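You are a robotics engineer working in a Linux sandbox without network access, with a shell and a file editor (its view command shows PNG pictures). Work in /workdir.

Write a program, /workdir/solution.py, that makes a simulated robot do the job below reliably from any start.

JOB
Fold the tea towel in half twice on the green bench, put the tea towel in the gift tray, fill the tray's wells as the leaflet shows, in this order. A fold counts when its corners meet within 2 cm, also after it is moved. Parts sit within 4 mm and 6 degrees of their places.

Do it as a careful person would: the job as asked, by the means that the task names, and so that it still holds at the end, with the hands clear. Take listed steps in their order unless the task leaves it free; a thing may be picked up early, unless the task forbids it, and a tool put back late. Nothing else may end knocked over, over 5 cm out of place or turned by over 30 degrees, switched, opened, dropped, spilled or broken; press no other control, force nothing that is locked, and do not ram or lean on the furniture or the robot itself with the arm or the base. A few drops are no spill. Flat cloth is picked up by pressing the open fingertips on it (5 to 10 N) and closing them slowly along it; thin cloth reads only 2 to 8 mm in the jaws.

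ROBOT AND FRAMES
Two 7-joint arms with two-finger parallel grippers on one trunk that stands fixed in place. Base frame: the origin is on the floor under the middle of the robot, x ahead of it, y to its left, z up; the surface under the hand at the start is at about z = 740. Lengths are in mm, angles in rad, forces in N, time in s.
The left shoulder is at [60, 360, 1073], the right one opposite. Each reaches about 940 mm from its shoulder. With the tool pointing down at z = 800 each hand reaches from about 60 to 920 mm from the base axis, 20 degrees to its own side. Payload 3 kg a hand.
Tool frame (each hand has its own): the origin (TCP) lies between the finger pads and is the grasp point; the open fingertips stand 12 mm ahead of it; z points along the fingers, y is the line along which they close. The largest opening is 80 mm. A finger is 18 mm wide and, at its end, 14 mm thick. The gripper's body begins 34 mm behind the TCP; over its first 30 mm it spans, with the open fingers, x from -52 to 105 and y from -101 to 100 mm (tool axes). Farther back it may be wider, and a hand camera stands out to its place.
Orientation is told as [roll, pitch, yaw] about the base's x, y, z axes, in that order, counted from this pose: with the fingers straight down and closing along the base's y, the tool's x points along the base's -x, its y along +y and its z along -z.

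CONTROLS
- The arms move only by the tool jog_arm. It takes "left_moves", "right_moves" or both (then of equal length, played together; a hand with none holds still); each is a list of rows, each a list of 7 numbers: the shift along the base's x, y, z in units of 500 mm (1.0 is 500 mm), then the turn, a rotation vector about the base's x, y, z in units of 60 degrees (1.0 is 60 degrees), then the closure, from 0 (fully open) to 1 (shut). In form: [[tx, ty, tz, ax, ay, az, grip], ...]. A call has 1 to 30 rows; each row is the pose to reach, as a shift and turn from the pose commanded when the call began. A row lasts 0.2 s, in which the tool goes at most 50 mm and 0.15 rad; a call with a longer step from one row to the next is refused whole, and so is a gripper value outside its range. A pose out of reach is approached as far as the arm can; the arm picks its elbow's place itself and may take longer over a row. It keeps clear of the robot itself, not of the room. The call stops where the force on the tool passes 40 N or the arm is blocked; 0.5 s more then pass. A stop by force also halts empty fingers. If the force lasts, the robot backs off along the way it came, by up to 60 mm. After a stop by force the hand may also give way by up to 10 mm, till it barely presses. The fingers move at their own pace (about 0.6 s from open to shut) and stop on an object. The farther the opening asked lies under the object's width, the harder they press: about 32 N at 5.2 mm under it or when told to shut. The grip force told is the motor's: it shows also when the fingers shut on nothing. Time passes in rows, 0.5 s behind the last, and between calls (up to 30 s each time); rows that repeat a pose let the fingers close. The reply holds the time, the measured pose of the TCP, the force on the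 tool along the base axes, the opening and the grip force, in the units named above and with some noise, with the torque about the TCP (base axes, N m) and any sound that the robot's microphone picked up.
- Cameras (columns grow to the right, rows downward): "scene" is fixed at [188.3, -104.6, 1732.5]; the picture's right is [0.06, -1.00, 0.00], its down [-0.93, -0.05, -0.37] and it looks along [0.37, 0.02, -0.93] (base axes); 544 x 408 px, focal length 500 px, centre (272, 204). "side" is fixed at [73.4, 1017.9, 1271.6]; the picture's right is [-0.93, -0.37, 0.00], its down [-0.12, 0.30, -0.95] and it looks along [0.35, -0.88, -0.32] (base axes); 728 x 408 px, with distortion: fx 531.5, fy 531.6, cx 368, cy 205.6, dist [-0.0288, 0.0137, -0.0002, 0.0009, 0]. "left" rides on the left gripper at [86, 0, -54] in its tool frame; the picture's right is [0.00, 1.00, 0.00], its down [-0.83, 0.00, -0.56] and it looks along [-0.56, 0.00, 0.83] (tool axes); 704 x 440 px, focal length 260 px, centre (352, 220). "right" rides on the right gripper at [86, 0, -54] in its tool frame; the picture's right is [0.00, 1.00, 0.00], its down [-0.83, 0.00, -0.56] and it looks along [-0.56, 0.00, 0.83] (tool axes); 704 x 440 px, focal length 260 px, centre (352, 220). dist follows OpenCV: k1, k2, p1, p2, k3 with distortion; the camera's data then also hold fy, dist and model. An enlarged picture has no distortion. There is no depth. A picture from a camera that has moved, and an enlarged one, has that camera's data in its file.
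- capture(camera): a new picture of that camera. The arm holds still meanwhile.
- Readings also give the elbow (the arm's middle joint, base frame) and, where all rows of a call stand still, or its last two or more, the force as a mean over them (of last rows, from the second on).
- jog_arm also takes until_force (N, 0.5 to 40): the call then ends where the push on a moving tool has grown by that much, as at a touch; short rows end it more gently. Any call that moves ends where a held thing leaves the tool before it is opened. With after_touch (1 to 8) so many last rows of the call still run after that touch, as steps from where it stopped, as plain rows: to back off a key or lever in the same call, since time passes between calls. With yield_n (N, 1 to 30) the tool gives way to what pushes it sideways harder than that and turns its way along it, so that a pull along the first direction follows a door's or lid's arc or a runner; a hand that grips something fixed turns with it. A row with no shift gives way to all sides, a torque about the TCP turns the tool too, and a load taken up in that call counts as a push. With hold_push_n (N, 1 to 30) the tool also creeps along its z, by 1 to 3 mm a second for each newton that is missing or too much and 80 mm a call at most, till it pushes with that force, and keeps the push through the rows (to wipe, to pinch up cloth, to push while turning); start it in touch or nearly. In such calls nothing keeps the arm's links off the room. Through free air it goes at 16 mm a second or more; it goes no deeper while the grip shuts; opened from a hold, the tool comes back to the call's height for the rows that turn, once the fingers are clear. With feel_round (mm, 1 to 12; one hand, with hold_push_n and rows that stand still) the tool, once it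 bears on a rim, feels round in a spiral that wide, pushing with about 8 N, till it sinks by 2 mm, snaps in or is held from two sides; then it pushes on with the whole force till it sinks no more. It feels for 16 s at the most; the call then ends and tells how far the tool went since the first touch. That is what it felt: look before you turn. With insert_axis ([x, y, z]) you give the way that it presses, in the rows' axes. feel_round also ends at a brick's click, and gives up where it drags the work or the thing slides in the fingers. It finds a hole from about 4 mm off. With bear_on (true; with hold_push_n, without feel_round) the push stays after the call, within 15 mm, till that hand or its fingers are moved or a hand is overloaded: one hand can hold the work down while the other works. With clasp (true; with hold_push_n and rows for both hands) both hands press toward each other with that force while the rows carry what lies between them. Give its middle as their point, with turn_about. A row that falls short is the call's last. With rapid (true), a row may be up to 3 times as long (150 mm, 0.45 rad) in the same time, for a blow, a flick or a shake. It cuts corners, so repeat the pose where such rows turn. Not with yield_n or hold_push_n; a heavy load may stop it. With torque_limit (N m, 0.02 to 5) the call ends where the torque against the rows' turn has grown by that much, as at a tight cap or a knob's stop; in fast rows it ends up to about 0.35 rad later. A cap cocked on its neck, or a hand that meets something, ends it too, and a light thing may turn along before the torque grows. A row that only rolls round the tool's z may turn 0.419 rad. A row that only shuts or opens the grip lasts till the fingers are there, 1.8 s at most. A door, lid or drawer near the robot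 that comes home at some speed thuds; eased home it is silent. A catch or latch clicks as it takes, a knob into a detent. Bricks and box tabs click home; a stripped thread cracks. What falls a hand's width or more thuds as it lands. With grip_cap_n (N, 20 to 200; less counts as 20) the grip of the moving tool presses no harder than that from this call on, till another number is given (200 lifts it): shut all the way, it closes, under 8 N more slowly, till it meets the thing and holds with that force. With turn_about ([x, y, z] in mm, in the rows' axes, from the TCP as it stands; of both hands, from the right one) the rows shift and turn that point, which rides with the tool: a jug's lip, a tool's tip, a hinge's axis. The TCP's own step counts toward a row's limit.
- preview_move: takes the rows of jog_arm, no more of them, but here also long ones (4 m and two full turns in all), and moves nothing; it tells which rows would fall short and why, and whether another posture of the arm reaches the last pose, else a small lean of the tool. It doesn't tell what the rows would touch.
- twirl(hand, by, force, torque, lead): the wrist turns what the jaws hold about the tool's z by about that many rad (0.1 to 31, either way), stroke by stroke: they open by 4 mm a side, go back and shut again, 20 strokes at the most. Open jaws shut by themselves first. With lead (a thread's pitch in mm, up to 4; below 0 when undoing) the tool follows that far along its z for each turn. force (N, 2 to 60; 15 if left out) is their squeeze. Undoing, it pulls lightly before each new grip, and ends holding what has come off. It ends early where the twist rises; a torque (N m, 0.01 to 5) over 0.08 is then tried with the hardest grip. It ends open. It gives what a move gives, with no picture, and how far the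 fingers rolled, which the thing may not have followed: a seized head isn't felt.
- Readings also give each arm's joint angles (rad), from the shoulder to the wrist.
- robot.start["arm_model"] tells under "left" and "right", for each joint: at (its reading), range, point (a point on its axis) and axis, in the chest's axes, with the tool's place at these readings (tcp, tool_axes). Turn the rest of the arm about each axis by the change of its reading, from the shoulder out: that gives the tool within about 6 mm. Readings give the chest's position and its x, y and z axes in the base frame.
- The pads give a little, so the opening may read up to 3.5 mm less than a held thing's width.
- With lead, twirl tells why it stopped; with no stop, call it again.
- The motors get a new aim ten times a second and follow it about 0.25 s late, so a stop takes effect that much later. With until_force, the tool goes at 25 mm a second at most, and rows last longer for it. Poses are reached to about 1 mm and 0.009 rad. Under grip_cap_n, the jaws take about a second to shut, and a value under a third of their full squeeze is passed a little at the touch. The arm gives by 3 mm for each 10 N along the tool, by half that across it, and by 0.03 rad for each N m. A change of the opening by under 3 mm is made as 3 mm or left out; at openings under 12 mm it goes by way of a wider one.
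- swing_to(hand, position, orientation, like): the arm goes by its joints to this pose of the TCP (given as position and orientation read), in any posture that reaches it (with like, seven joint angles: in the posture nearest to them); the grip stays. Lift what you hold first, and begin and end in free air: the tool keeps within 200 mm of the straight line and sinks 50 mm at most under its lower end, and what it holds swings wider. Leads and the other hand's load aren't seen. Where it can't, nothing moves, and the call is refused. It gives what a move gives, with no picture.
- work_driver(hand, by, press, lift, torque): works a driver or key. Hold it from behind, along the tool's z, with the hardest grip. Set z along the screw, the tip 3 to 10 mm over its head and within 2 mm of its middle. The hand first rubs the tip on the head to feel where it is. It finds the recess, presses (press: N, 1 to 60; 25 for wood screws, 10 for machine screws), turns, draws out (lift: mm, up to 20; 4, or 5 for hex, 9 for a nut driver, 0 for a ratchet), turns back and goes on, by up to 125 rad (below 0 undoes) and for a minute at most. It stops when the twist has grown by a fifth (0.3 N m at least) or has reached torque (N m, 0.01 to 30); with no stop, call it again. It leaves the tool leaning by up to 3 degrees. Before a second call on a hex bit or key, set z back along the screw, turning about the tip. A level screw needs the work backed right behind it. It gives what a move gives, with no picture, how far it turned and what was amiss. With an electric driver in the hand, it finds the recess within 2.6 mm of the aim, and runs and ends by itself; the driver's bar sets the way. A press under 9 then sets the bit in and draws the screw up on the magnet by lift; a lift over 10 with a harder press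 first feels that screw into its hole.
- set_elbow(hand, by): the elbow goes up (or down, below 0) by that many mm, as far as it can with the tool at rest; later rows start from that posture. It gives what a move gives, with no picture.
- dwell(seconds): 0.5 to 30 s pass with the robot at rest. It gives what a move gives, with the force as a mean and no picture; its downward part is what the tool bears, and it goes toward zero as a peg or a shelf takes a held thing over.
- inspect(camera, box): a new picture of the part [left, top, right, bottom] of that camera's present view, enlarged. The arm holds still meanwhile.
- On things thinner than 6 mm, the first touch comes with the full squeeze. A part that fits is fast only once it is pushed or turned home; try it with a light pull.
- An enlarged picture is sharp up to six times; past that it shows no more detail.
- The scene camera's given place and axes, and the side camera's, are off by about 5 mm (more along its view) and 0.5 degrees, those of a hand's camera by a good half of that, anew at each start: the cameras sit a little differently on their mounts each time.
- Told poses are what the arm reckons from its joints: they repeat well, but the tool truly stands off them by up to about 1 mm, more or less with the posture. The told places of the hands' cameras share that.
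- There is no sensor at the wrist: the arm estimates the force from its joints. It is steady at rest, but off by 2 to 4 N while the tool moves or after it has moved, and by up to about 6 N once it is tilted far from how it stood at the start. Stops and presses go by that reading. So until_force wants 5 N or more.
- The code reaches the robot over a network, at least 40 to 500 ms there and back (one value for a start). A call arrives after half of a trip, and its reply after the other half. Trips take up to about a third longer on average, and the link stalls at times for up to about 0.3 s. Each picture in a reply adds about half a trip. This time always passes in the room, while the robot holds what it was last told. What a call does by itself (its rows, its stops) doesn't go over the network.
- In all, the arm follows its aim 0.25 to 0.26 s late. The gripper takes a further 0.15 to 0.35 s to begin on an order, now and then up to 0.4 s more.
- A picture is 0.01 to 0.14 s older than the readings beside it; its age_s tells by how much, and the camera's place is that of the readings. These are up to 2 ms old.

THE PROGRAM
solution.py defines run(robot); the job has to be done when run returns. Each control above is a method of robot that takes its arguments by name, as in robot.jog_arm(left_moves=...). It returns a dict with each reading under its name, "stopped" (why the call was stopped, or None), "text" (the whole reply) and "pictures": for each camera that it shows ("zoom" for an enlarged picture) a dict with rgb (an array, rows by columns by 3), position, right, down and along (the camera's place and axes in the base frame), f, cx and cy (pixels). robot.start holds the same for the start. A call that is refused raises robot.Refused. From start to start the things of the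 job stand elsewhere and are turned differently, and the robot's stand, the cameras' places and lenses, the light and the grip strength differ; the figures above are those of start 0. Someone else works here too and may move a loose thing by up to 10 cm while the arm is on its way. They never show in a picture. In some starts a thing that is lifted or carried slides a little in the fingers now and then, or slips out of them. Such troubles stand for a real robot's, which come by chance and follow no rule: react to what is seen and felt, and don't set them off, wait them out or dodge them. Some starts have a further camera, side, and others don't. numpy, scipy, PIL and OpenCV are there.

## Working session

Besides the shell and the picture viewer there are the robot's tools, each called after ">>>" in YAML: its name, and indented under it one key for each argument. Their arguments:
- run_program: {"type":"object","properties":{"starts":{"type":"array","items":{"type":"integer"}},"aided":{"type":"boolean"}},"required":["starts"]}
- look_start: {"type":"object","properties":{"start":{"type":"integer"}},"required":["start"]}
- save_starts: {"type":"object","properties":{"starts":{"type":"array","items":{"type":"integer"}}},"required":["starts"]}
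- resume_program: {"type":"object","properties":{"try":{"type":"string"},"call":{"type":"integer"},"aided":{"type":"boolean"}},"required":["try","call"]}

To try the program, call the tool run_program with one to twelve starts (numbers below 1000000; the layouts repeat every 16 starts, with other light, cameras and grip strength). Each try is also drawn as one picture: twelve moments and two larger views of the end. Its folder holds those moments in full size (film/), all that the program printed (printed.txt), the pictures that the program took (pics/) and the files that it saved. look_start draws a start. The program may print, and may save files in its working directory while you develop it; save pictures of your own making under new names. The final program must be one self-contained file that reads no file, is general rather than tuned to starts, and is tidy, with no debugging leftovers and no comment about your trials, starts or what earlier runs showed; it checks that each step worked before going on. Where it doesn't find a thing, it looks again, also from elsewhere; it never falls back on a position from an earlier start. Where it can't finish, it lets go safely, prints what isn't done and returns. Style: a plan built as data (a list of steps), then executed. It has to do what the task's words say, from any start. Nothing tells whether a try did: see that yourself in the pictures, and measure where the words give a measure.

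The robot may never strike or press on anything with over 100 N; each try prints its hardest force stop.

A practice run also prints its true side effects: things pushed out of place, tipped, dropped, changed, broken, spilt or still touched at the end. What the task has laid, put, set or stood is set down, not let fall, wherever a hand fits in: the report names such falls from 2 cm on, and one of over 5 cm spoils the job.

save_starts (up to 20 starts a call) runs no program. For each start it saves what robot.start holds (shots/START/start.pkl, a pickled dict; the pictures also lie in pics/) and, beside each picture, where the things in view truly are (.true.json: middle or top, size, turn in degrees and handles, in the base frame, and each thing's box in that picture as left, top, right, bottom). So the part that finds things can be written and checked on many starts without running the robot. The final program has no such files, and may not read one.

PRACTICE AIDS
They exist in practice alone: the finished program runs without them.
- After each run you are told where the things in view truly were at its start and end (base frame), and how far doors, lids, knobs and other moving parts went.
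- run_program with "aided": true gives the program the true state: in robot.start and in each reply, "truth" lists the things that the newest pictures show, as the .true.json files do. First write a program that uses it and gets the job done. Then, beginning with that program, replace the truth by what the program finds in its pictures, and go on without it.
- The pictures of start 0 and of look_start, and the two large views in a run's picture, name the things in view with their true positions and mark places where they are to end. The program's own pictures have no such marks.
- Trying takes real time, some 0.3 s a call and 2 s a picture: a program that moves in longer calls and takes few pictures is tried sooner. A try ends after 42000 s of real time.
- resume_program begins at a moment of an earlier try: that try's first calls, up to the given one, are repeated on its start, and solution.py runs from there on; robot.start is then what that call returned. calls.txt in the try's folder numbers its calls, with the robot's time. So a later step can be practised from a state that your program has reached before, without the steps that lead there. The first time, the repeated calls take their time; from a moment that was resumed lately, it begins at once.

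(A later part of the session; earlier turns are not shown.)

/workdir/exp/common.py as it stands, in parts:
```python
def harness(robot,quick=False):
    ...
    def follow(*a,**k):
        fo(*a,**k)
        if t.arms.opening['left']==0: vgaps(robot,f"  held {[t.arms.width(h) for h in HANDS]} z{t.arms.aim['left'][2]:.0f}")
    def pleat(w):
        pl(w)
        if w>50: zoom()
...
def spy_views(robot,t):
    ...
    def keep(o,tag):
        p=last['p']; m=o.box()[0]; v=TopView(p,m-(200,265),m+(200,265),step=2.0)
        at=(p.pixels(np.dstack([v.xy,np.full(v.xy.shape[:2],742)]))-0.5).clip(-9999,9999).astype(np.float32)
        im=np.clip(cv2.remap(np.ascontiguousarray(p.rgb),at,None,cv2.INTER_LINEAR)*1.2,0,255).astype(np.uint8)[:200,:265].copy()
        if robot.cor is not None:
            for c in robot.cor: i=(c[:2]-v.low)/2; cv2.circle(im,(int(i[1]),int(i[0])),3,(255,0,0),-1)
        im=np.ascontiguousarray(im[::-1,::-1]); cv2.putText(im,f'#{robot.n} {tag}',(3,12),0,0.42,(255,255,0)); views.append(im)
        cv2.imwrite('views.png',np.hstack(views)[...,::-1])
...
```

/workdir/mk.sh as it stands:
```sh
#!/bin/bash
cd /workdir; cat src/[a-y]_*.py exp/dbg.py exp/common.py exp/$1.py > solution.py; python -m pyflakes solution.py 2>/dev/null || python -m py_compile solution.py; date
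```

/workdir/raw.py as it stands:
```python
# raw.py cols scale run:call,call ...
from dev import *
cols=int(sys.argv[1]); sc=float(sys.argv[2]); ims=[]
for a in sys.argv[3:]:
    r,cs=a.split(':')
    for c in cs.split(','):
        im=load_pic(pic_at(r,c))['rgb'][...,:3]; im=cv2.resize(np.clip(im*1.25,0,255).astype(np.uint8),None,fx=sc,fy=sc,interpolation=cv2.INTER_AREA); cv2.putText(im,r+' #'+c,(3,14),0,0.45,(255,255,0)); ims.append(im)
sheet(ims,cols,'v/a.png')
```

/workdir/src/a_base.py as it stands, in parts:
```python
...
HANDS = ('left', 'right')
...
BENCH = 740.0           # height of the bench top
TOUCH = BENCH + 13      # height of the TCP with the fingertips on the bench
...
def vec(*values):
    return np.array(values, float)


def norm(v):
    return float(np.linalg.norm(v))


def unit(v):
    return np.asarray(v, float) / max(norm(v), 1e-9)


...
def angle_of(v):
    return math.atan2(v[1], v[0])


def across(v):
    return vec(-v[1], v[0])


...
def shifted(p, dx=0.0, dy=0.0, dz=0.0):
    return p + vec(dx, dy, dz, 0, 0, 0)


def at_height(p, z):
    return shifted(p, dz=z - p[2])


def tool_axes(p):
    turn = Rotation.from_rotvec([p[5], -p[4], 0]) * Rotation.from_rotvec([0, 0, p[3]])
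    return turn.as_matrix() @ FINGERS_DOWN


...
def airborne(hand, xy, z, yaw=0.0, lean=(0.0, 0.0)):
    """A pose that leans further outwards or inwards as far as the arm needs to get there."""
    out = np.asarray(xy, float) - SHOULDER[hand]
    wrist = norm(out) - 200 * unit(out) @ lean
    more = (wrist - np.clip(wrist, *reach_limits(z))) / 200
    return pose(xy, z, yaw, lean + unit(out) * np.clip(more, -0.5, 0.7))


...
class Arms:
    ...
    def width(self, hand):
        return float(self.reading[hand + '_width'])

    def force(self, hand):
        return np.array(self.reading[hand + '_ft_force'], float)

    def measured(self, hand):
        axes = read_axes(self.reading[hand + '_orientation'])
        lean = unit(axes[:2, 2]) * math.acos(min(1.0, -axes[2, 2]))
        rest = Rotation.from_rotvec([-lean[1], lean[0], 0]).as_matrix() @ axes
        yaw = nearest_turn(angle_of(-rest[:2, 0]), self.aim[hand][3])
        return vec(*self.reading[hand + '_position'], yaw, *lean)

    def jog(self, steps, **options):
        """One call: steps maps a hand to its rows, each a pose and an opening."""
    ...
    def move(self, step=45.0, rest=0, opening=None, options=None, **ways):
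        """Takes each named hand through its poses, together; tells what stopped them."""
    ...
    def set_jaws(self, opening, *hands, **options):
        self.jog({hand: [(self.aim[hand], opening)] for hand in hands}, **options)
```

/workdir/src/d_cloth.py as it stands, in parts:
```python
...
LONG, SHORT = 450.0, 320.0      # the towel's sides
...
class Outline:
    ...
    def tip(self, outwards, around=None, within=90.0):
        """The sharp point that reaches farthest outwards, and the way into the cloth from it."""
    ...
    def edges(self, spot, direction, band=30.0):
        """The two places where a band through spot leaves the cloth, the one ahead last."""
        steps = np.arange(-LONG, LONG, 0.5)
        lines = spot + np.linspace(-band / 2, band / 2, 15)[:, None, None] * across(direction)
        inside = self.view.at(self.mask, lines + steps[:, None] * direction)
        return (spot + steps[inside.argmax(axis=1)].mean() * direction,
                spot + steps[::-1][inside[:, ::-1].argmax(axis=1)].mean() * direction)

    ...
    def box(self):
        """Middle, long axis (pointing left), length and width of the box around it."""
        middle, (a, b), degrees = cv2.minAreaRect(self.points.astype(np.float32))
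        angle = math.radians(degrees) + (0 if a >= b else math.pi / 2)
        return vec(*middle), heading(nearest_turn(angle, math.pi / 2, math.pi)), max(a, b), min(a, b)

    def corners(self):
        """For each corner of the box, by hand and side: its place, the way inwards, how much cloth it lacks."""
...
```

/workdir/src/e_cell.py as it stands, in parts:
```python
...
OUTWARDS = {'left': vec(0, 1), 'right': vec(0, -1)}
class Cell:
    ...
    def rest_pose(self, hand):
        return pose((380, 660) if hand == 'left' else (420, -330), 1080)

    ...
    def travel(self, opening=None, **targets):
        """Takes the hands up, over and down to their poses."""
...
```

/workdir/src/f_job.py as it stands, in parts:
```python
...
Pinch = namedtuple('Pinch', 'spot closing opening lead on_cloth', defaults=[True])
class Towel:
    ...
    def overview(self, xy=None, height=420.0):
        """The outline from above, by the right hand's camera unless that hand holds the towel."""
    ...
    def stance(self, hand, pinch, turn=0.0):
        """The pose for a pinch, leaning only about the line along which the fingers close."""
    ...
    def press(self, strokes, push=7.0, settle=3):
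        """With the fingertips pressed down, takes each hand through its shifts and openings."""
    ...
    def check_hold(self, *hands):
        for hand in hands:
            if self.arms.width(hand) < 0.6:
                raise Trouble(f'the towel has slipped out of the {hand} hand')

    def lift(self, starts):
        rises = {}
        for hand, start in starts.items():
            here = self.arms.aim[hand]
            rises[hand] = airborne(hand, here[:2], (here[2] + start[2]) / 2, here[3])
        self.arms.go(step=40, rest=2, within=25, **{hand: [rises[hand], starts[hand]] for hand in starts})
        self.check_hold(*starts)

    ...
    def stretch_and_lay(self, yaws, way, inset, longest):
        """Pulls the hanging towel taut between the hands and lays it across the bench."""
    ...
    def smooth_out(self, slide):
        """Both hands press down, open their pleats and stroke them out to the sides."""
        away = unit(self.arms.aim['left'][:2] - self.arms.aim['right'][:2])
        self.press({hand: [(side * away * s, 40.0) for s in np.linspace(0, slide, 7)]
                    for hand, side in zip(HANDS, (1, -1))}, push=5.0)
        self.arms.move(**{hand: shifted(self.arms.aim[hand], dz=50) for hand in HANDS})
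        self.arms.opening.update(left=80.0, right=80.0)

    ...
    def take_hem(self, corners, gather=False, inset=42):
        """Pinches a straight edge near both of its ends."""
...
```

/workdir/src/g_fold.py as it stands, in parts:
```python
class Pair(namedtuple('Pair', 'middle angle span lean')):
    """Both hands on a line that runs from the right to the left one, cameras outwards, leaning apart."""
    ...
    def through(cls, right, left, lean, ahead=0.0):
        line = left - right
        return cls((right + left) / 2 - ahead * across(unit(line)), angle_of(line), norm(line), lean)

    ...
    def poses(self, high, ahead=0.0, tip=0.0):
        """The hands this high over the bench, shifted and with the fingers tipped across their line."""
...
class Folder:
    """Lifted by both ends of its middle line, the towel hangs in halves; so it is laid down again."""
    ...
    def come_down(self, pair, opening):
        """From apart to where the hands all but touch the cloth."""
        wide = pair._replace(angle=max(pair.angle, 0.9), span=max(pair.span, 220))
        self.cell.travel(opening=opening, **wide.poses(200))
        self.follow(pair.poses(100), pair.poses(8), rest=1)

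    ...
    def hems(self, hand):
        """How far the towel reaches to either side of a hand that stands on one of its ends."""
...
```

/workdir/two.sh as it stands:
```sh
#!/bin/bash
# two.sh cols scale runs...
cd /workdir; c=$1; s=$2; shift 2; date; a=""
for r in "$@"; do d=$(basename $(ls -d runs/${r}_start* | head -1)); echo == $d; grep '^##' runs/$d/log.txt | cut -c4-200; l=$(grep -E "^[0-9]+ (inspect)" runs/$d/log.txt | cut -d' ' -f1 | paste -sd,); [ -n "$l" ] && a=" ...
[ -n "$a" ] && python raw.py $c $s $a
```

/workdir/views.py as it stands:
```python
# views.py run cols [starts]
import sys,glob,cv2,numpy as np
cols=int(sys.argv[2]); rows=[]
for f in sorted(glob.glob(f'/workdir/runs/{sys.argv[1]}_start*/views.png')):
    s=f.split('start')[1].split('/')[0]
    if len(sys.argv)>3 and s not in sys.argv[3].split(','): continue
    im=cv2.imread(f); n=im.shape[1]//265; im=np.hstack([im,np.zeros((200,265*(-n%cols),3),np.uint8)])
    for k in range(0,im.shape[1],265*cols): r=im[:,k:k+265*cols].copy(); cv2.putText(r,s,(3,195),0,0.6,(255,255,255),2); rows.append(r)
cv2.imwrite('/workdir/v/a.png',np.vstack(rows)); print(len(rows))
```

```bash
cd /workdir; cat > exp/u1.py <<'E'
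def run(robot):
    robot,cell,t,A,note,look,flat=harness(robot,True); F=Folder(t); keep=spy_views(robot,t); A.opening.update(left=80,right=80)
    def see(tag):
        o=t.overview(); _,_,L,W=o.box(); print(f"{tag} box {L:.0f} {W:.0f} area {o.area/1440:.0f} lack",[round(c.lack) for c in o.corners().values()],flat()); keep(o,tag); return o
    def hang(tag,pic=False):
        if pic: robot.inspect(camera='scene',box=[40,130,340,408])
        c=robot.cor; low=c[np.argsort(c[:,2])[:2]]; low=low[np.argsort(low[:,1])]
        print(tag,'R',(low[0]-A.measured('right')[:3]).round(),'L',(low[1]-A.measured('left')[:3]).round(),[A.width(h) for h in HANDS])
    o=see('start'); side=-1
    tips={h:o.tip(unit(vec(side,0)+0.8*OUTWARDS[h])) for h in HANDS}
    yaws=t.take_hem(tips,gather=True); note('pinched')
    end=Pair(vec(600,t.right_y+225),math.pi/2,370,0)
    def P(high,dx=0,span=None):
        span=span or end.span
        return {h:airborne(h,end.middle+vec(dx,0)+OUTWARDS[h]*span/2,TOUCH+high,yaws[h]) for h in HANDS}
    t.lift(P(400)); A.move(step=10,options={'until_force':5.5},left=shifted(A.aim['left'],dy=50)); taut=A.aim['left'][1]-A.aim['right'][1]
    end=end._replace(span=taut-12); F.follow(P(400),rest=4); hang(f'hang {taut:.0f}',True)
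    def shake(rows):
        A.jog({h:[(P(*r)[h],0) for r in rows+[(400,0)]*6] for h in HANDS},rapid=True)
    shake([(470,0),(330,0),(330,0),(470,0),(470,0),(330,0),(330,0),(470,0),(470,0),(330,0),(330,0)]); hang('vertical')
    shake([(400,70),(400,-70)]*5); hang('whip 0.4')
    shake([(400,70),(400,70),(400,-70),(400,-70)]*3); hang('whip 0.8'); A.move(rest=10,**P(400)); hang('calm',True)
    x=t.lay_ends[-1]-600
    F.follow(P(330,x+400),P(270,x+300),P(132,x+150),P(24,x+35),P(9,x),step=30); t.smooth_out(25); see('laid')
E
./mk.sh u1
```

```text
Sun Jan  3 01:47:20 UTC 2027
```

>>> resume_program:
  try: "054_start16"
  call: 64
  aided: true

```text
start 16: the program ran to its end; ended at 236 s after 22 calls; force stops 0; side effects: none; picture: runs/055_start16/film.png
truly, at the start (base frame, mm): tea towel middle [498.0, 166.0, 758.0], its own corners [[425.0, 119.0, 741.0], [477.0, 52.0, 741.0], [505.0, 241.0, 741.0], [437.0, 270.0, 742.0]], 26% lying open; green bench top [695.0, -50.0, 740.0], turned 90.0 degrees; gift tray top [500.0, -293.0, 744.0], turned 90.0 degrees; copper cup middle [760.0, -293.0, 770.0], turned -135.0 degrees; copper cup middle [707.0, -95.0, 770.0], turned 84.0 degrees; tea tin middle [729.0, -210.0, 775.0], turned -135.0 degrees; pocket flask middle [740.0, -418.0, 820.0], turned -178.0 degrees; gift tray middle [500.0, -330.0, 757.0], turned -90.0 degrees
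truly, at the end (base frame, mm): tea towel middle [522.0, 286.0, 742.0], its own corners [[365.0, 56.0, 749.0], [625.0, 105.0, 743.0], [675.0, 518.0, 747.0], [358.0, 499.0, 747.0]], 96% lying open; green bench top [695.0, -50.0, 740.0], turned 90.0 degrees; gift tray top [500.0, -293.0, 744.0], turned 90.0 degrees; copper cup middle [760.0, -293.0, 770.0], turned -135.0 degrees; copper cup middle [707.0, -95.0, 770.0], turned 84.0 degrees; tea tin middle [729.0, -210.0, 775.0], turned -135.0 degrees; pocket flask middle [740.0, -418.0, 820.0], turned -178.0 degrees
```

```bash
cd /workdir; ./two.sh 2 0.8 055; python views.py 055 3
```

```text
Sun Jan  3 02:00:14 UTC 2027
== 055_start16
#2 start box 454 306 area 90 lack [29, 8, 7, 5] open 0.86 near -3 far 5 R 39 L 51 skew 15 z[0 2 0 7]
#8 pinched 0 l c3 [ 29 281] w4.6 r c0 [ 28 249] w3.4 open 0.81
#12 hang 394 R [  11.  -30. -284.] L [   1.   29. -305.] [2.3, 2.3]
#13 vertical R [   6.  -31. -283.] L [  -4.   27. -306.] [2.3, 2.3]
#14 whip 0.4 R [ -36.  -29. -276.] L [ -38.   28. -303.] [2.3, 2.3]
#15 whip 0.8 R [  88.  -22. -277.] L [   9.   30. -306.] [2.3, 2.3]
#17 calm R [  -3.  -24. -283.] L [  -5.   30. -306.] [2.3, 2.3]
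#22 laid box 459 321 area 97 lack [11, 3, 2, 42] open 0.96 near 7 far 34 R 55 L 2 skew 80 z[8 6 2 6]
1
```

View /workdir/v/a.png

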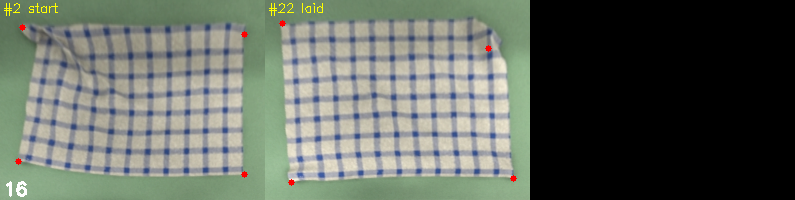

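```bash
cd /workdir; cat raw.py | head -20; ls v runs/055_start16/pics; grep -A1 -E '^(1[2-9]|2[0-2]) ' runs/055_start16/log.txt | cut -c1-170
```

```text
# raw.py cols scale run:call,call ...
from dev import *
cols=int(sys.argv[1]); sc=float(sys.argv[2]); ims=[]
for a in sys.argv[3:]:
    r,cs=a.split(':')
    for c in cs.split(','):
        im=load_pic(pic_at(r,c))['rgb'][...,:3]; im=cv2.resize(np.clip(im*1.25,0,255).astype(np.uint8),None,fx=sc,fy=sc,interpolation=cv2.INTER_AREA); cv2.putText(im,r+' #'+c,(3,14),0,0.45,(255,255,0)); ims.append(im)
sheet(ims,cols,'v/a.png')
runs/055_start16/pics:
086_right.json
086_right.png
088_right.json
088_right.png
092_left.json
092_left.png
093_right.json
093_right.png
101_zoom.json
101_zoom.png
107_zoom.json
107_zoom.png
113_right.json
113_right.png

v:
a.png
scenes0.png
scenes1.png
towels.png
12 inspect hang
## #12 hang 394 R [  11.  -30. -284.] L [   1.   29. -305.] [2.3, 2.3]
13 jog_arm shake t=207  | l [599 477 1153] F[-2 1 -1] w2.3 | r [598 94 1151] F[-0 -0 -1] w2.3
      [572 85 1143] [604 63 868] [595 504 847] [583 503 1158] open 0.15 top 1158.0
--
14 jog_arm shake t=213  | l [599 477 1153] F[-1 -0 -2] w2.3 | r [599 93 1151] F[-1 0 -0] w2.3
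      [573 85 1143] [563 64 875] [561 505 850] [583 503 1158] open 0.14 top 1158.0
--
15 jog_arm shake t=219  | l [599 476 1154] F[-1 0 -1] w2.3 | r [598 94 1151] F[0 1 -1] w2.3
      [572 85 1143] [686 72 874] [608 507 848] [583 503 1159] open 0.21 top 1159.0
--
16 jog_arm  t=222  | l [599 476 1154] F[-1 0 -1] w2.3 | r [598 94 1151] F[-0 1 -1] w2.3
      [572 85 1143] [586 72 869] [592 507 848] [583 503 1159] open 0.13 top 1159.0
17 inspect hang
      [572 85 1143] [595 70 868] [594 507 848] [583 503 1159] open 0.14 top 1159.0
--
18 jog_arm follow t=228  | l [396 477 763] F[-2 0 -0] w2.3 | r [396 94 760] F[-0 1 -1] w2.3
      [370 86 751] [628 114 743] [676 528 746] [380 503 768] open 0.88 top 768.0
19 jog_arm smooth_out>press t=231  | l [396 502 754] F[-1 1 -0] w40.3 | r [397 69 754] F[-2 0 5] w39.1
      [368 54 752] [625 105 743] [675 518 747] [376 497 741] open 0.94 top 762.0
20 jog_arm smooth_out t=232  | l [396 502 803] F[-2 1 -0] w40.3 | r [396 68 801] F[-1 -0 -1] w39.5
      [365 56 749] [625 105 743] [675 518 747] [358 499 747] open 0.96 top 762.0
21 jog_arm see>overview>travel t=236  | l [380 660 1080] F[-1 3 -0] w80.2 | r [410 189 1106] F[0 -1 -1] w79.4
22 capture see>overview>outline
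## #22 laid box 459 321 area 97 lack [11, 3, 2, 42] open 0.96 near 7 far 34 R 55 L 2 skew 80 z[8 6 2 6]
```

```bash
cd /workdir; python - <<'E'
import cv2,numpy as np
a=[cv2.imread(f'runs/055_start16/pics/{n}.png') for n in ('101_zoom','107_zoom')]
b=cv2.imread('runs/055_start16/pics/113_right.png')[20:300,180:560]; c=cv2.imread('runs/055_start16/pics/086_right.png')[20:300,100:560]
a=[cv2.resize(x,(440,408)) for x in a]
b=cv2.resize(b,None,fx=408/280,fy=408/280,interpolation=cv2.INTER_CUBIC)
cv2.imwrite('v/a.png',np.hstack(a+[b]))
E
```

```text
(no output)
```

View /workdir/v/a.png

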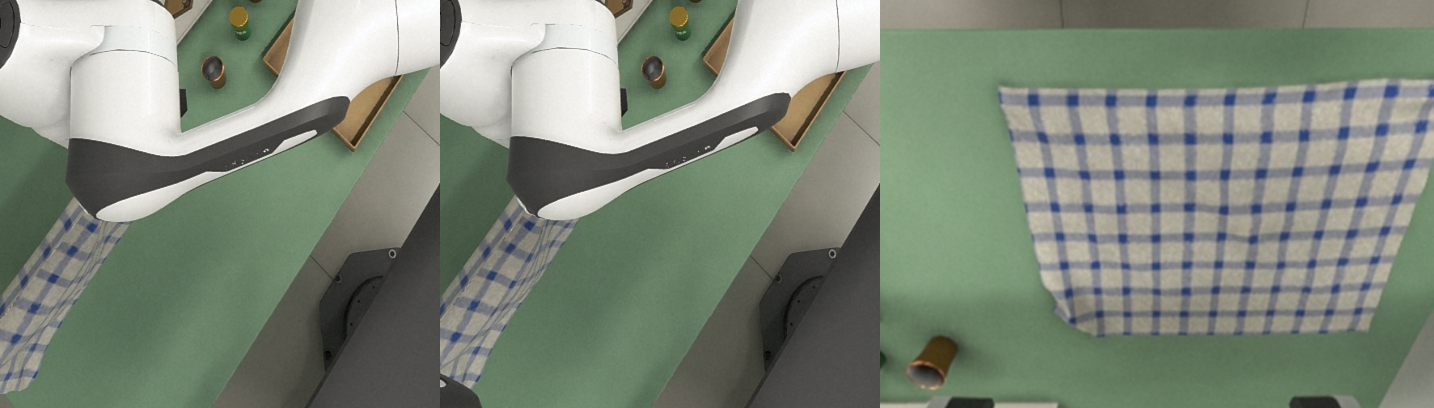

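```bash
cd /workdir; cat >> exp/common.py <<'E'
def spread_kit(robot,t,F,flat,note):
    cell,A=t.cell,t.arms; keep=spy_views(robot,t)
    def see(tag):
        o=t.overview(); _,_,L,W=o.box(); print(f"{tag} box {L:.0f} {W:.0f} area {o.area/1440:.0f} lack",[round(c.lack) for c in o.corners().values()],flat()); keep(o,tag); return o
    def skim(hand,xy,yaw,clear):
        p=airborne(hand,xy,TOUCH,yaw); return at_height(p,BENCH+clear+np.abs(tool_axes(p)[2])@(9,17,12))
    def lacking(o,sides=(-1,1)):
        middle,axis,L,W=o.box(); far=-across(axis); out={h:[] for h in HANDS}
        ring=[(0,1),(0.25,1),(0.5,1),(0.8,1),(1,1),(1,0.75),(1,0.4),(1,0)]
        ring=ring+[(a,-b) for a,b in ring[-2::-1]]
        for h,end in zip(HANDS,(axis,-axis)):
            for a,b in ring:
                if (b>0 and 1 not in sides) or (a==0 and h=='left'): continue
                p=middle+a*end*(LONG/2+2)+b*far*(SHORT/2+2); way=unit(end*(a==1)+far*b*(abs(b)==1))
                lack=np.linalg.norm(o.points-p,axis=1).min()
                if lack>(7 if a==1 and abs(b)==1 else 5): out[h].append((p,way,lack))
        return out
    def brush(o,sides=(-1,1),clear=3.0):
        yaw=angle_of(o.box()[1])-math.pi/2; n=0
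        for h,ss in lacking(o,sides).items():
            if not ss: continue
            way=[]
            for p,w,lack in ss:
                a,b=skim(h,p-w*min(2*lack+35,130),yaw,clear),skim(h,p+w*18,yaw,clear)
                way+=[shifted(a,dz=30),a,a,b,b,shifted(b,dz=30)]; n+=1
            A.opening[h]=6; other=HANDS[h=='left']
            cell.travel(**{h:way[0],other:cell.rest_pose(other)}); A.move(step=30,**{h:way[1:]}); A.opening[h]=80
        return n
    def relay(o):
        tips={h:o.tip(unit(vec(-1,0)+0.8*OUTWARDS[h])) for h in HANDS}
        yaws=t.take_hem(tips,gather=True); note('relay',t.stretch_and_lay(yaws,-1,30,420)); t.smooth_out(25)
    def turn_over(o,flap=75):
        middle,axis,L,W=o.box(); spots=[]
        for out in -axis,axis:
            c=o.edges(middle+out*(L/2-60),across(axis))[1]-across(axis)*flap
            spots.append(o.edges(c,out)[1]-20*out)
        pair=Pair.through(*spots,0); F.come_down(pair,40); F.pleat(40); note('flap')
        n=SHORT-flap; end=Pair(vec(t.hems[-1]+n+30,t.right_y+LONG/2),math.pi/2,pair.span,0)
        F.follow(pair.poses(n+20),end.poses(n+20,-n-30),step=35,rest=3,within=25); t.check_hold(*HANDS)
        F.follow(end.poses(n-30,-n+10),end.poses(n/2-18,-n/2),end.poses(37,-50,-0.4),end.poses(17,0,-0.4),step=30)
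        A.set_jaws(40,*HANDS); F.follow(end.poses(22,25,-0.4),end.poses(90,25),step=30,within=40); A.opening.update(left=80,right=80)
    return see,brush,relay,turn_over
E
cat > exp/u2.py <<'E'
def run(robot):
    robot,cell,t,A,note,look,flat=harness(robot,True); F=Folder(t); A.opening.update(left=80,right=80)
    see,brush,relay,turn_over=spread_kit(robot,t,F,flat,note)
    o=see('start'); o=see(f'brushed {brush(o)}'); turn_over(o); o=see('turned'); o=see(f'brushed {brush(o,(-1,))}')
    relay(o); o=see('relaid'); o=see(f'brushed {brush(o)}')
E
./mk.sh u2; tail -3 runs/055_start16/calls.txt | cut -c1-150; grep -B4 -m1 TROUBLE runs/054_start6/log.txt | cut -c1-200
```

```text
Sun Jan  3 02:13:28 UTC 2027
84 232.4 s jog_arm
85 235.8 s jog_arm
86 235.9 s capture
## #93 opened box 463 295 area 56 lack [145, 3, 93, 3] open 0.53 near 144 far 114 R 22 L 217 skew -56 z[ 6  0 10  0]
94 jog_arm travel t=239  | l [380 660 1079] F[-0 1 0] w79.9 | r [420 -331 1079] F[-1 0 0] w79.8
95 jog_arm take_tips>close_look>travel t=244  | l [732 30 885] F[-1 1 -1] w79.9 | r [419 -330 1079] F[0 1 1] w79.8
96 capture take_tips>close_look>outline
## #96 TROUBLE no corner of the towel is where it should lie 0 l c0 [135 344] w79.9 r c1 [568 580] w79.8 open 0.53
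```

>>> resume_program:
  try: "055_start16"
  call: 86
  aided: true

```text
start 16: the program crashed; ended at 353 s after 33 calls; force stops 1, the hardest at 50 N; side effects: gt towel is still touched; picture: runs/056_start16/film.png
truly, at the start (base frame, mm): tea towel middle [498.0, 166.0, 758.0], its own corners [[425.0, 119.0, 741.0], [477.0, 52.0, 741.0], [505.0, 241.0, 741.0], [437.0, 270.0, 742.0]], 26% lying open; green bench top [695.0, -50.0, 740.0], turned 90.0 degrees; gift tray top [500.0, -293.0, 744.0], turned 90.0 degrees; copper cup middle [760.0, -293.0, 770.0], turned -135.0 degrees; copper cup middle [707.0, -95.0, 770.0], turned 84.0 degrees; tea tin middle [729.0, -210.0, 775.0], turned -135.0 degrees; pocket flask middle [740.0, -418.0, 820.0], turned -178.0 degrees; gift tray middle [500.0, -330.0, 757.0], turned -90.0 degrees
truly, at the end (base frame, mm): tea towel middle [554.0, 287.0, 743.0], its own corners [[569.0, 68.0, 751.0], [417.0, 73.0, 749.0], [414.0, 500.0, 749.0], [568.0, 507.0, 743.0]], 68% lying open; green bench top [695.0, -50.0, 740.0], turned 90.0 degrees; gift tray top [500.0, -293.0, 744.0], turned 90.0 degrees; copper cup middle [760.0, -293.0, 770.0], turned -135.0 degrees; copper cup middle [707.0, -95.0, 770.0], turned 84.0 degrees; tea tin middle [729.0, -210.0, 775.0], turned -135.0 degrees; pocket flask middle [740.0, -418.0, 820.0], turned -178.0 degrees
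Traceback (most recent call last):
  File "solution.py", line 1216, in run
    relay(o); o=see('relaid'); o=see(f'brushed {brush(o)}')
    ~~~~~^^^
  File "solution.py", line 1200, in relay
    yaws=t.take_hem(tips,gather=True); note('relay',t.stretch_and_lay(yaws,-1,30,420)); t.smooth_out(25)
  File "solution.py", line 740, in take_hem
    return self.pinch(pinches, slack=0.0 if gather else 22.0)
           ~~~~~~~~~~^^^^^^^^^^^^^^^^^^^^^^^^^^^^^^^^^^^^^^^^
  File "solution.py", line 645, in pinch
    raise Trouble('the towel is not between the fingers')
<run_path>.Trouble: the towel is not between the fingers
```

```bash
cd /workdir; ./two.sh 2 0.8 056; python views.py 056 6
```

```text
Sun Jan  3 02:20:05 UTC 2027
== 056_start16
#2 start box 461 321 area 97 lack [12, 3, 2, 43] open 0.96 near 7 far 34 R 55 L 2 skew 80 z[8 6 2 6]
#10 brushed 10 box 458 329 area 101 lack [4, 4, 5, 37] open 0.98 near -2 far 30 R 53 L -3 skew 62 z[6 0 1 6]
#13 flap 0 l c3 [ 60 230] w2.7 r c0 [ 62 179] w2.7 open 0.91
#19 turned box 458 251 area 77 lack [10, 6, 13, 5] open 0.73 near -2 far 1 R 167 L 158 skew 0 z[13  0  9  2]
#27 brushed 11 box 459 251 area 77 lack [10, 6, 15, 4] open 0.73 near -1 far 1 R 168 L 158 skew -1 z[11  0  9  2]
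1
```

View /workdir/v/a.png

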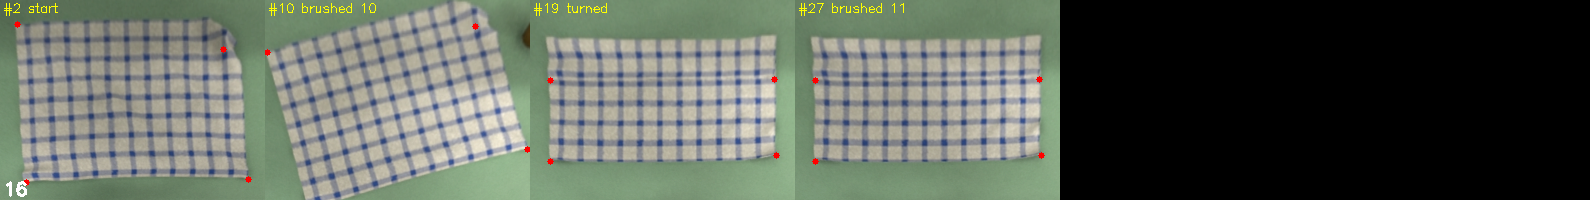

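```bash
cd /workdir; tail -12 runs/056_start16/log.txt | cut -c1-250; tail -7 runs/056_start16/calls.txt | cut -c1-100; grep -E '^(2[1-5]) ' -A1 runs/056_start16/log.txt | cut -c1-160
```

```text
26 jog_arm see>overview>travel t=335  | l [380 661 1083] F[-1 1 0] w80.2 | r [410 190 1106] F[-0 0 -1] w80.2
      [582 63 750] [430 60 752] [418 511 741] [580 512 743] open 0.73 top 755.0
27 capture see>overview>outline
## #27 brushed 11 box 459 251 area 77 lack [10, 6, 15, 4] open 0.73 near -1 far 1 R 168 L 158 skew -1 z[11  0  9  2]
28 jog_arm take_hem>close_look>travel t=340  | l [454 522 1020] F[-2 0 0] w80.2 | r [427 113 1024] F[-1 -1 0] w80.2
29 jog_arm take_hem>close_look>travel t=342  | l [475 483 889] F[-2 1 -1] w80.2 | r [431 92 886] F[-2 1 1] w80.2
30 capture take_hem>close_look>outline
31 capture take_hem>close_look>outline
32 jog_arm take_hem>pinch>travel t=348  | l [441 485 760] F[-1 1 0] w44.1 | r [450 85 759] F[-0 0 -1] w44.1
      [582 63 750] [428 59 750] [418 511 741] [580 512 743] open 0.73 top 755.0
33 jog_arm take_hem>pinch>press t=353  | l [442 484 754] F[-2 -1 5] w2.3 | r [451 87 754] F[0 2 6] w0.0
      [569 68 751] [417 73 749] [413 501 749] [567 507 743] open 0.68 top 759.0
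113 334.8 s capture
114 340.2 s jog_arm
115 342.5 s jog_arm
116 342.6 s capture
117 342.8 s capture
118 348.4 s jog_arm
119 352.9 s jog_arm
21 jog_arm brush t=317  | l [412 468 758] F[-0 0 1] w6.5 | r [419 -331 1077] F[-2 -0 -0] w79.8
22 jog_arm brush t=324  | l [360 342 758] F[0 1 -1] w6.5 | r [419 -331 1078] F[-1 -1 -1] w79.8
23 jog_arm brush t=325  | l [359 343 787] F[-1 3 -2] w6.5 | r [419 -331 1077] F[-1 0 -0] w79.8
24 jog_arm brush>travel t=331  | l [380 661 1083] F[-1 2 -0] w80.2 | r [420 111 782] F[-1 0 -2] w5.3
25 jog_arm brush t=332 stopped in row 3 (right hand): the force on the tool passed its limit at 50 N (the readings are from after the stop); the commanded pose 
      [582 63 750] [428 59 747] [418 511 741] [580 512 743] open 0.73 top 755.0
```

```bash
cd /workdir; python - <<'E'
s=open('exp/common.py').read()
s=s.replace("p=middle+a*end*(LONG/2+2)+b*far*(SHORT/2+2);","p=middle+a*end*(LONG/2+2)+b*far*((SHORT if 1 in sides else W)/2+2);")
s=s.replace("if lack>(7 if a==1 and abs(b)==1 else 5): out","if (7 if a==1 and abs(b)==1 else 5)<lack<30 or (1 not in sides and b==-1): out")
s=s.replace("way+=[shifted(a,dz=30),a,a,b,b,shifted(b,dz=30)]","way+=[shifted(a,dz=30),shifted(a,dz=9),shifted(a,dz=3),a,b,b,shifted(b,dz=30)]")
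s=s.replace("min(2*lack+35,130)","2*lack+32").replace("A.move(step=30,**{h:way[1:]})","print('stop',A.move(step=25,**{h:way[1:]}))")
open('exp/common.py','w').write(s)
E
cat > exp/u2.py <<'E'
def run(robot):
    robot,cell,t,A,note,look,flat=harness(robot,True); F=Folder(t); A.opening.update(left=80,right=80)
    see,brush,relay,turn_over=spread_kit(robot,t,F,flat,note)
    try:
        o=see('start'); o=see(f'brushed {brush(o,(-1,))}')
        relay(o); o=see('relaid'); o=see(f'brushed {brush(o)}')
    except Trouble as e: print(e)
E
./mk.sh u2
```

```text
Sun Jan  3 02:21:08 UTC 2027
```

>>> resume_program:
  try: "056_start16"
  call: 105
  aided: true

```text
start 16: the program ran to its end; ended at 363 s after 17 calls; force stops 0; side effects: gt towel is still touched; picture: runs/057_start16/film.png
truly, at the start (base frame, mm): tea towel middle [498.0, 166.0, 758.0], its own corners [[425.0, 119.0, 741.0], [477.0, 52.0, 741.0], [505.0, 241.0, 741.0], [437.0, 270.0, 742.0]], 26% lying open; green bench top [695.0, -50.0, 740.0], turned 90.0 degrees; gift tray top [500.0, -293.0, 744.0], turned 90.0 degrees; copper cup middle [760.0, -293.0, 770.0], turned -135.0 degrees; copper cup middle [707.0, -95.0, 770.0], turned 84.0 degrees; tea tin middle [729.0, -210.0, 775.0], turned -135.0 degrees; pocket flask middle [740.0, -418.0, 820.0], turned -178.0 degrees; gift tray middle [500.0, -330.0, 757.0], turned -90.0 degrees
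truly, at the end (base frame, mm): tea towel middle [550.0, 283.0, 743.0], its own corners [[563.0, 64.0, 751.0], [411.0, 67.0, 744.0], [411.0, 489.0, 752.0], [564.0, 503.0, 743.0]], 67% lying open; green bench top [695.0, -50.0, 740.0], turned 90.0 degrees; gift tray top [500.0, -293.0, 744.0], turned 90.0 degrees; copper cup middle [760.0, -293.0, 770.0], turned -135.0 degrees; copper cup middle [707.0, -95.0, 770.0], turned 84.0 degrees; tea tin middle [729.0, -210.0, 775.0], turned -135.0 degrees; pocket flask middle [740.0, -418.0, 820.0], turned -178.0 degrees
```

```bash
cd /workdir; ./two.sh 2 0.8 057; python views.py 057 4
```

```text
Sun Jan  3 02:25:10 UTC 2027
== 057_start16
#2 start box 459 252 area 77 lack [10, 7, 14, 5] open 0.73 near -2 far 1 R 167 L 158 skew 0 z[13  0  9  2]
#5 stop None
#9 stop None
#11 brushed 9 box 457 250 area 77 lack [8, 6, 12, 4] open 0.76 near -3 far 3 R 166 L 159 skew 1 z[11  0  9  2]
#17 the towel is not between the fingers
1
```

View /workdir/v/a.png

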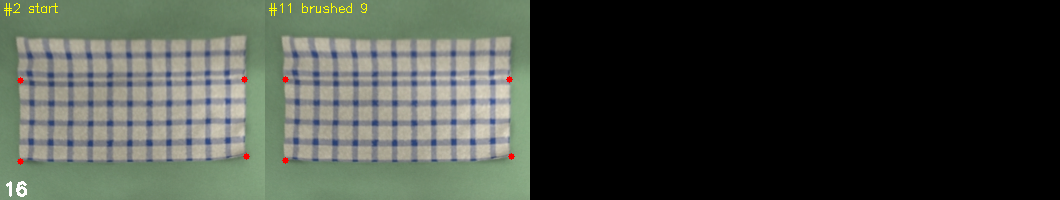

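```bash
cd /workdir; tail -6 runs/057_start16/log.txt | cut -c1-200; ls runs/057_start16/pics | grep png | tail -2; python - <<'E'
import cv2,numpy as np,glob
fs=sorted(glob.glob('runs/057_start16/pics/*.png'))[-2:]
cv2.imwrite('v/a.png',np.hstack([cv2.resize(cv2.imread(f)[60:330,170:540],None,fx=1.6,fy=1.6,interpolation=cv2.INTER_CUBIC) for f in fs]))
E
```

```text
15 capture take_hem>close_look>outline
16 jog_arm take_hem>pinch>travel t=359  | l [438 482 758] F[-0 0 1] w44.1 | r [443 81 758] F[-1 -0 -0] w44.1
      [576 61 750] [420 56 749] [415 509 741] [576 508 743] open 0.76 top 754.0
17 jog_arm take_hem>pinch>press t=362  | l [438 481 754] F[-1 -2 4] w2.7 | r [444 83 754] F[1 3 7] w0.0
      [563 64 751] [411 67 744] [411 488 752] [564 503 743] open 0.67 top 759.0
## #17 the towel is not between the fingers
155_left.png
156_right.png
```

View /workdir/v/a.png

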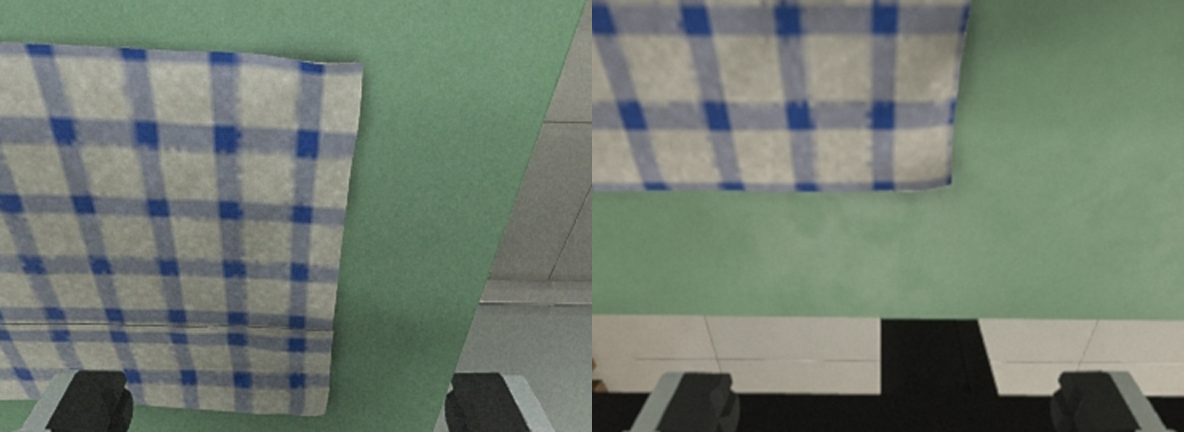

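```bash
cd /workdir; cat > exp/u3.py <<'E'
def run(robot):
    robot,cell,t,A,note,look,flat=harness(robot,True); A.opening.update(left=80,right=80)
    A.move(right=shifted(A.aim['right'],dz=3))
    def trial(d,w,push,tilt,rows,settle=3):
        c=robot.cor.copy(); st={}; cl={}; idx={'right':1,'left':2}
        for h,i in idx.items():
            along=unit((c[3-i]-c[i])[:2]); inw=unit(along+across(along)*(-1 if h=='right' else 1)); cl[h]=across(inw)
            s=t.stance(h,Pinch(c[i][:2]+d*inw,cl[h],w,inw)); s[4:]+=tilt*cl[h]; st[h]=s
        cell.travel(opening=w,**st); T0={h:np.array(A.reading[h+'_torque']) for h in HANDS}
        t.press({h:[] for h in HANDS},push=push,settle=settle)
        info={h:f"F{A.force(h)[2]:.0f} z{A.measured(h)[2]:.1f} lean{A.measured(h)[4:]@cl[h]*1000:.0f} arm{-(np.array(A.reading[h+'_torque'])-T0[h])[:2]@across(cl[h])*1000:.0f}" for h in HANDS}
        t.press({h:[(vec(0,0),w*(1-(i+1)/rows)) for i in range(rows)] for h in HANDS},push=push,settle=0)
        print(f'd{d} w{w} p{push} t{tilt} r{rows}',*[f"| {h[0]} {info[h]} w{A.width(h)} {(robot.cor[i]-c[i])[:2]@cl[h]:.0f}" for h,i in idx.items()])
        t.press({h:[(vec(0,0),w/2),(vec(0,0),w)] for h in HANDS},push=push,settle=1); A.move(**{h:shifted(A.aim[h],dz=30) for h in HANDS})
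    for a in [(36,44,7,0,2),(36,44,7,0.02,2),(36,44,7,-0.02,2),(36,44,11,0,2),(36,44,7,0,8),(44,44,7,0,2),(36,34,7,0,2),(36,44,7,0,2)]: trial(*a)
    print(flat())
E
./mk.sh u3
```

```text
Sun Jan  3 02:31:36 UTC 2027
```

>>> resume_program:
  try: "056_start16"
  call: 105
  aided: true

```text
start 16: the program ran to its end; ended at 412 s after 41 calls; force stops 0; side effects: none; picture: runs/058_start16/film.png
truly, at the start (base frame, mm): tea towel middle [498.0, 166.0, 758.0], its own corners [[425.0, 119.0, 741.0], [477.0, 52.0, 741.0], [505.0, 241.0, 741.0], [437.0, 270.0, 742.0]], 26% lying open; green bench top [695.0, -50.0, 740.0], turned 90.0 degrees; gift tray top [500.0, -293.0, 744.0], turned 90.0 degrees; copper cup middle [760.0, -293.0, 770.0], turned -135.0 degrees; copper cup middle [707.0, -95.0, 770.0], turned 84.0 degrees; tea tin middle [729.0, -210.0, 775.0], turned -135.0 degrees; pocket flask middle [740.0, -418.0, 820.0], turned -178.0 degrees; gift tray middle [500.0, -330.0, 757.0], turned -90.0 degrees
truly, at the end (base frame, mm): tea towel middle [539.0, 287.0, 742.0], its own corners [[544.0, 69.0, 751.0], [393.0, 80.0, 752.0], [410.0, 516.0, 741.0], [567.0, 505.0, 743.0]], 72% lying open; green bench top [695.0, -50.0, 740.0], turned 90.0 degrees; gift tray top [500.0, -293.0, 744.0], turned 90.0 degrees; copper cup middle [760.0, -293.0, 770.0], turned -135.0 degrees; copper cup middle [707.0, -95.0, 770.0], turned 84.0 degrees; tea tin middle [729.0, -210.0, 775.0], turned -135.0 degrees; pocket flask middle [740.0, -418.0, 820.0], turned -178.0 degrees
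```

```bash
cd /workdir; ./two.sh 2 0.8 058
```

```text
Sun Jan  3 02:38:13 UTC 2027
== 058_start16
#4 d36 w44 p7 t0 r2 | r F8 z754.2 lean-2 arm-15 w0.0 15 | l F11 z753.7 lean0 arm-64 w3.0 -4
#9 d36 w44 p7 t0.02 r2 | r F5 z754.5 lean10 arm-233 w0.0 15 | l F19 z753.9 lean12 arm-743 w3.4 11
#14 d36 w44 p7 t-0.02 r2 | r F8 z754.2 lean-5 arm-79 w4.2 3 | l F8 z754.1 lean-9 arm388 w3.4 8
#19 d36 w44 p11 t0 r2 | r F11 z754.2 lean-2 arm14 w0.0 7 | l F13 z753.7 lean-2 arm-85 w3.0 -8
#24 d36 w44 p7 t0 r8 | r F8 z754.4 lean-2 arm-13 w6.1 3 | l F7 z754.0 lean-2 arm47 w3.0 -8
#29 d44 w44 p7 t0 r2 | r F8 z754.2 lean-0 arm54 w1.5 8 | l F8 z753.9 lean-2 arm163 w3.4 -3
#34 d36 w34 p7 t0 r2 | r F8 z754.2 lean0 arm38 w0.0 2 | l F6 z754.0 lean0 arm20 w2.3 -14
#39 d36 w44 p7 t0 r2 | r F9 z754.1 lean-2 arm98 w3.8 3 | l F4 z753.9 lean0 arm144 w3.4 -6
#41 open 0.72 near 14 far 13 R 169 L 163 skew -7 z[11  0 10  2]
```

```bash
cd /workdir; ls runs/054_start6/pics | wc -l; grep -A1 -E '^(9[0-3]) ' runs/054_start6/log.txt | cut -c1-170; python raw.py 2 0.9 054_start6:93,96; cat dev.py | head -40
```

```text
84
90 jog_arm let_go>set_jaws t=229  | l [693 485 762] F[-2 1 0] w79.9 | r [692 82 761] F[1 1 1] w79.8
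      [718 44 751] [433 132 747] [665 376 741] [567 407 741] open 0.53 top 774.0
91 jog_arm let_go t=230  | l [693 484 811] F[-0 0 -1] w79.9 | r [693 81 810] F[0 1 1] w79.8
92 jog_arm see>overview>travel t=235  | l [380 660 1080] F[0 0 -1] w79.9 | r [409 192 1105] F[0 1 -0] w79.8
93 capture see>overview>outline
## #93 opened box 463 295 area 56 lack [145, 3, 93, 3] open 0.53 near 144 far 114 R 22 L 217 skew -56 z[ 6  0 10  0]
import glob,re,os,sys,json
from common import load_pic, sheet, truth
import numpy as np, cv2
for f in sorted(glob.glob('/workdir/src/[a-y]_*.py')): exec(compile(open(f).read(),f,'exec'))
def pics(run,name=''):
    return [f for f in sorted(glob.glob(f'/workdir/runs/{run}/pics/*.png')) if name in os.path.basename(f)]
def P(f,opening=80): return Picture(load_pic(f),opening)
def rgb_top(p,v,z=742):
    at=(p.pixels(np.dstack([v.xy,np.full(v.xy.shape[:2],z)]))-0.5).clip(-9999,9999).astype(np.float32)
    return cv2.remap(np.ascontiguousarray(p.rgb),at,None,cv2.INTER_LINEAR)
def outline(im,m,c=(255,0,0)):
    im=np.ascontiguousarray(im); cs,_=cv2.findContours(m.astype(np.uint8),cv2.RETR_LIST,cv2.CHAIN_APPROX_NONE); cv2.drawContours(im,cs,-1,c,1); return im
def mark(im,v,xy,c=(255,255,0),r=3):
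    i=(np.asarray(xy)[:2]-v.low)/v.step; cv2.circle(im,(int(round(i[1])),int(round(i[0]))),int(r),c,1)
def up(im,text=''):
    im=np.ascontiguousarray(im[::-1,::-1]); cv2.putText(im,text,(3,14),0,0.45,(255,255,0)); return im
def tr(s,name): return [t for t in truth(s%16) if t['name']==name]
def pic_at(r,c):
    L=[l.split() for l in open(f'/workdir/runs/{r}/log.txt') if l[0].isdigit()]
    caps=[int(l[0]) for l in L if l[1] in('capture','inspect')]
    return [f for f in pics(r) if not os.path.basename(f).startswith('000')][caps.index(int(c))]
def bench_of(r):
    t=tr(int(r.split('start')[1]),'green bench')[0]['top']; return t[0]-365,t[1]
def dpics(s,run='028'):
    return [f for f in sorted(glob.glob(f'/workdir/data/{run}_start{s}/pics/*.png')) if not os.path.basename(f).startswith('000')]
DS=[1,2,3,5,7,8,10,11,12,14]
```

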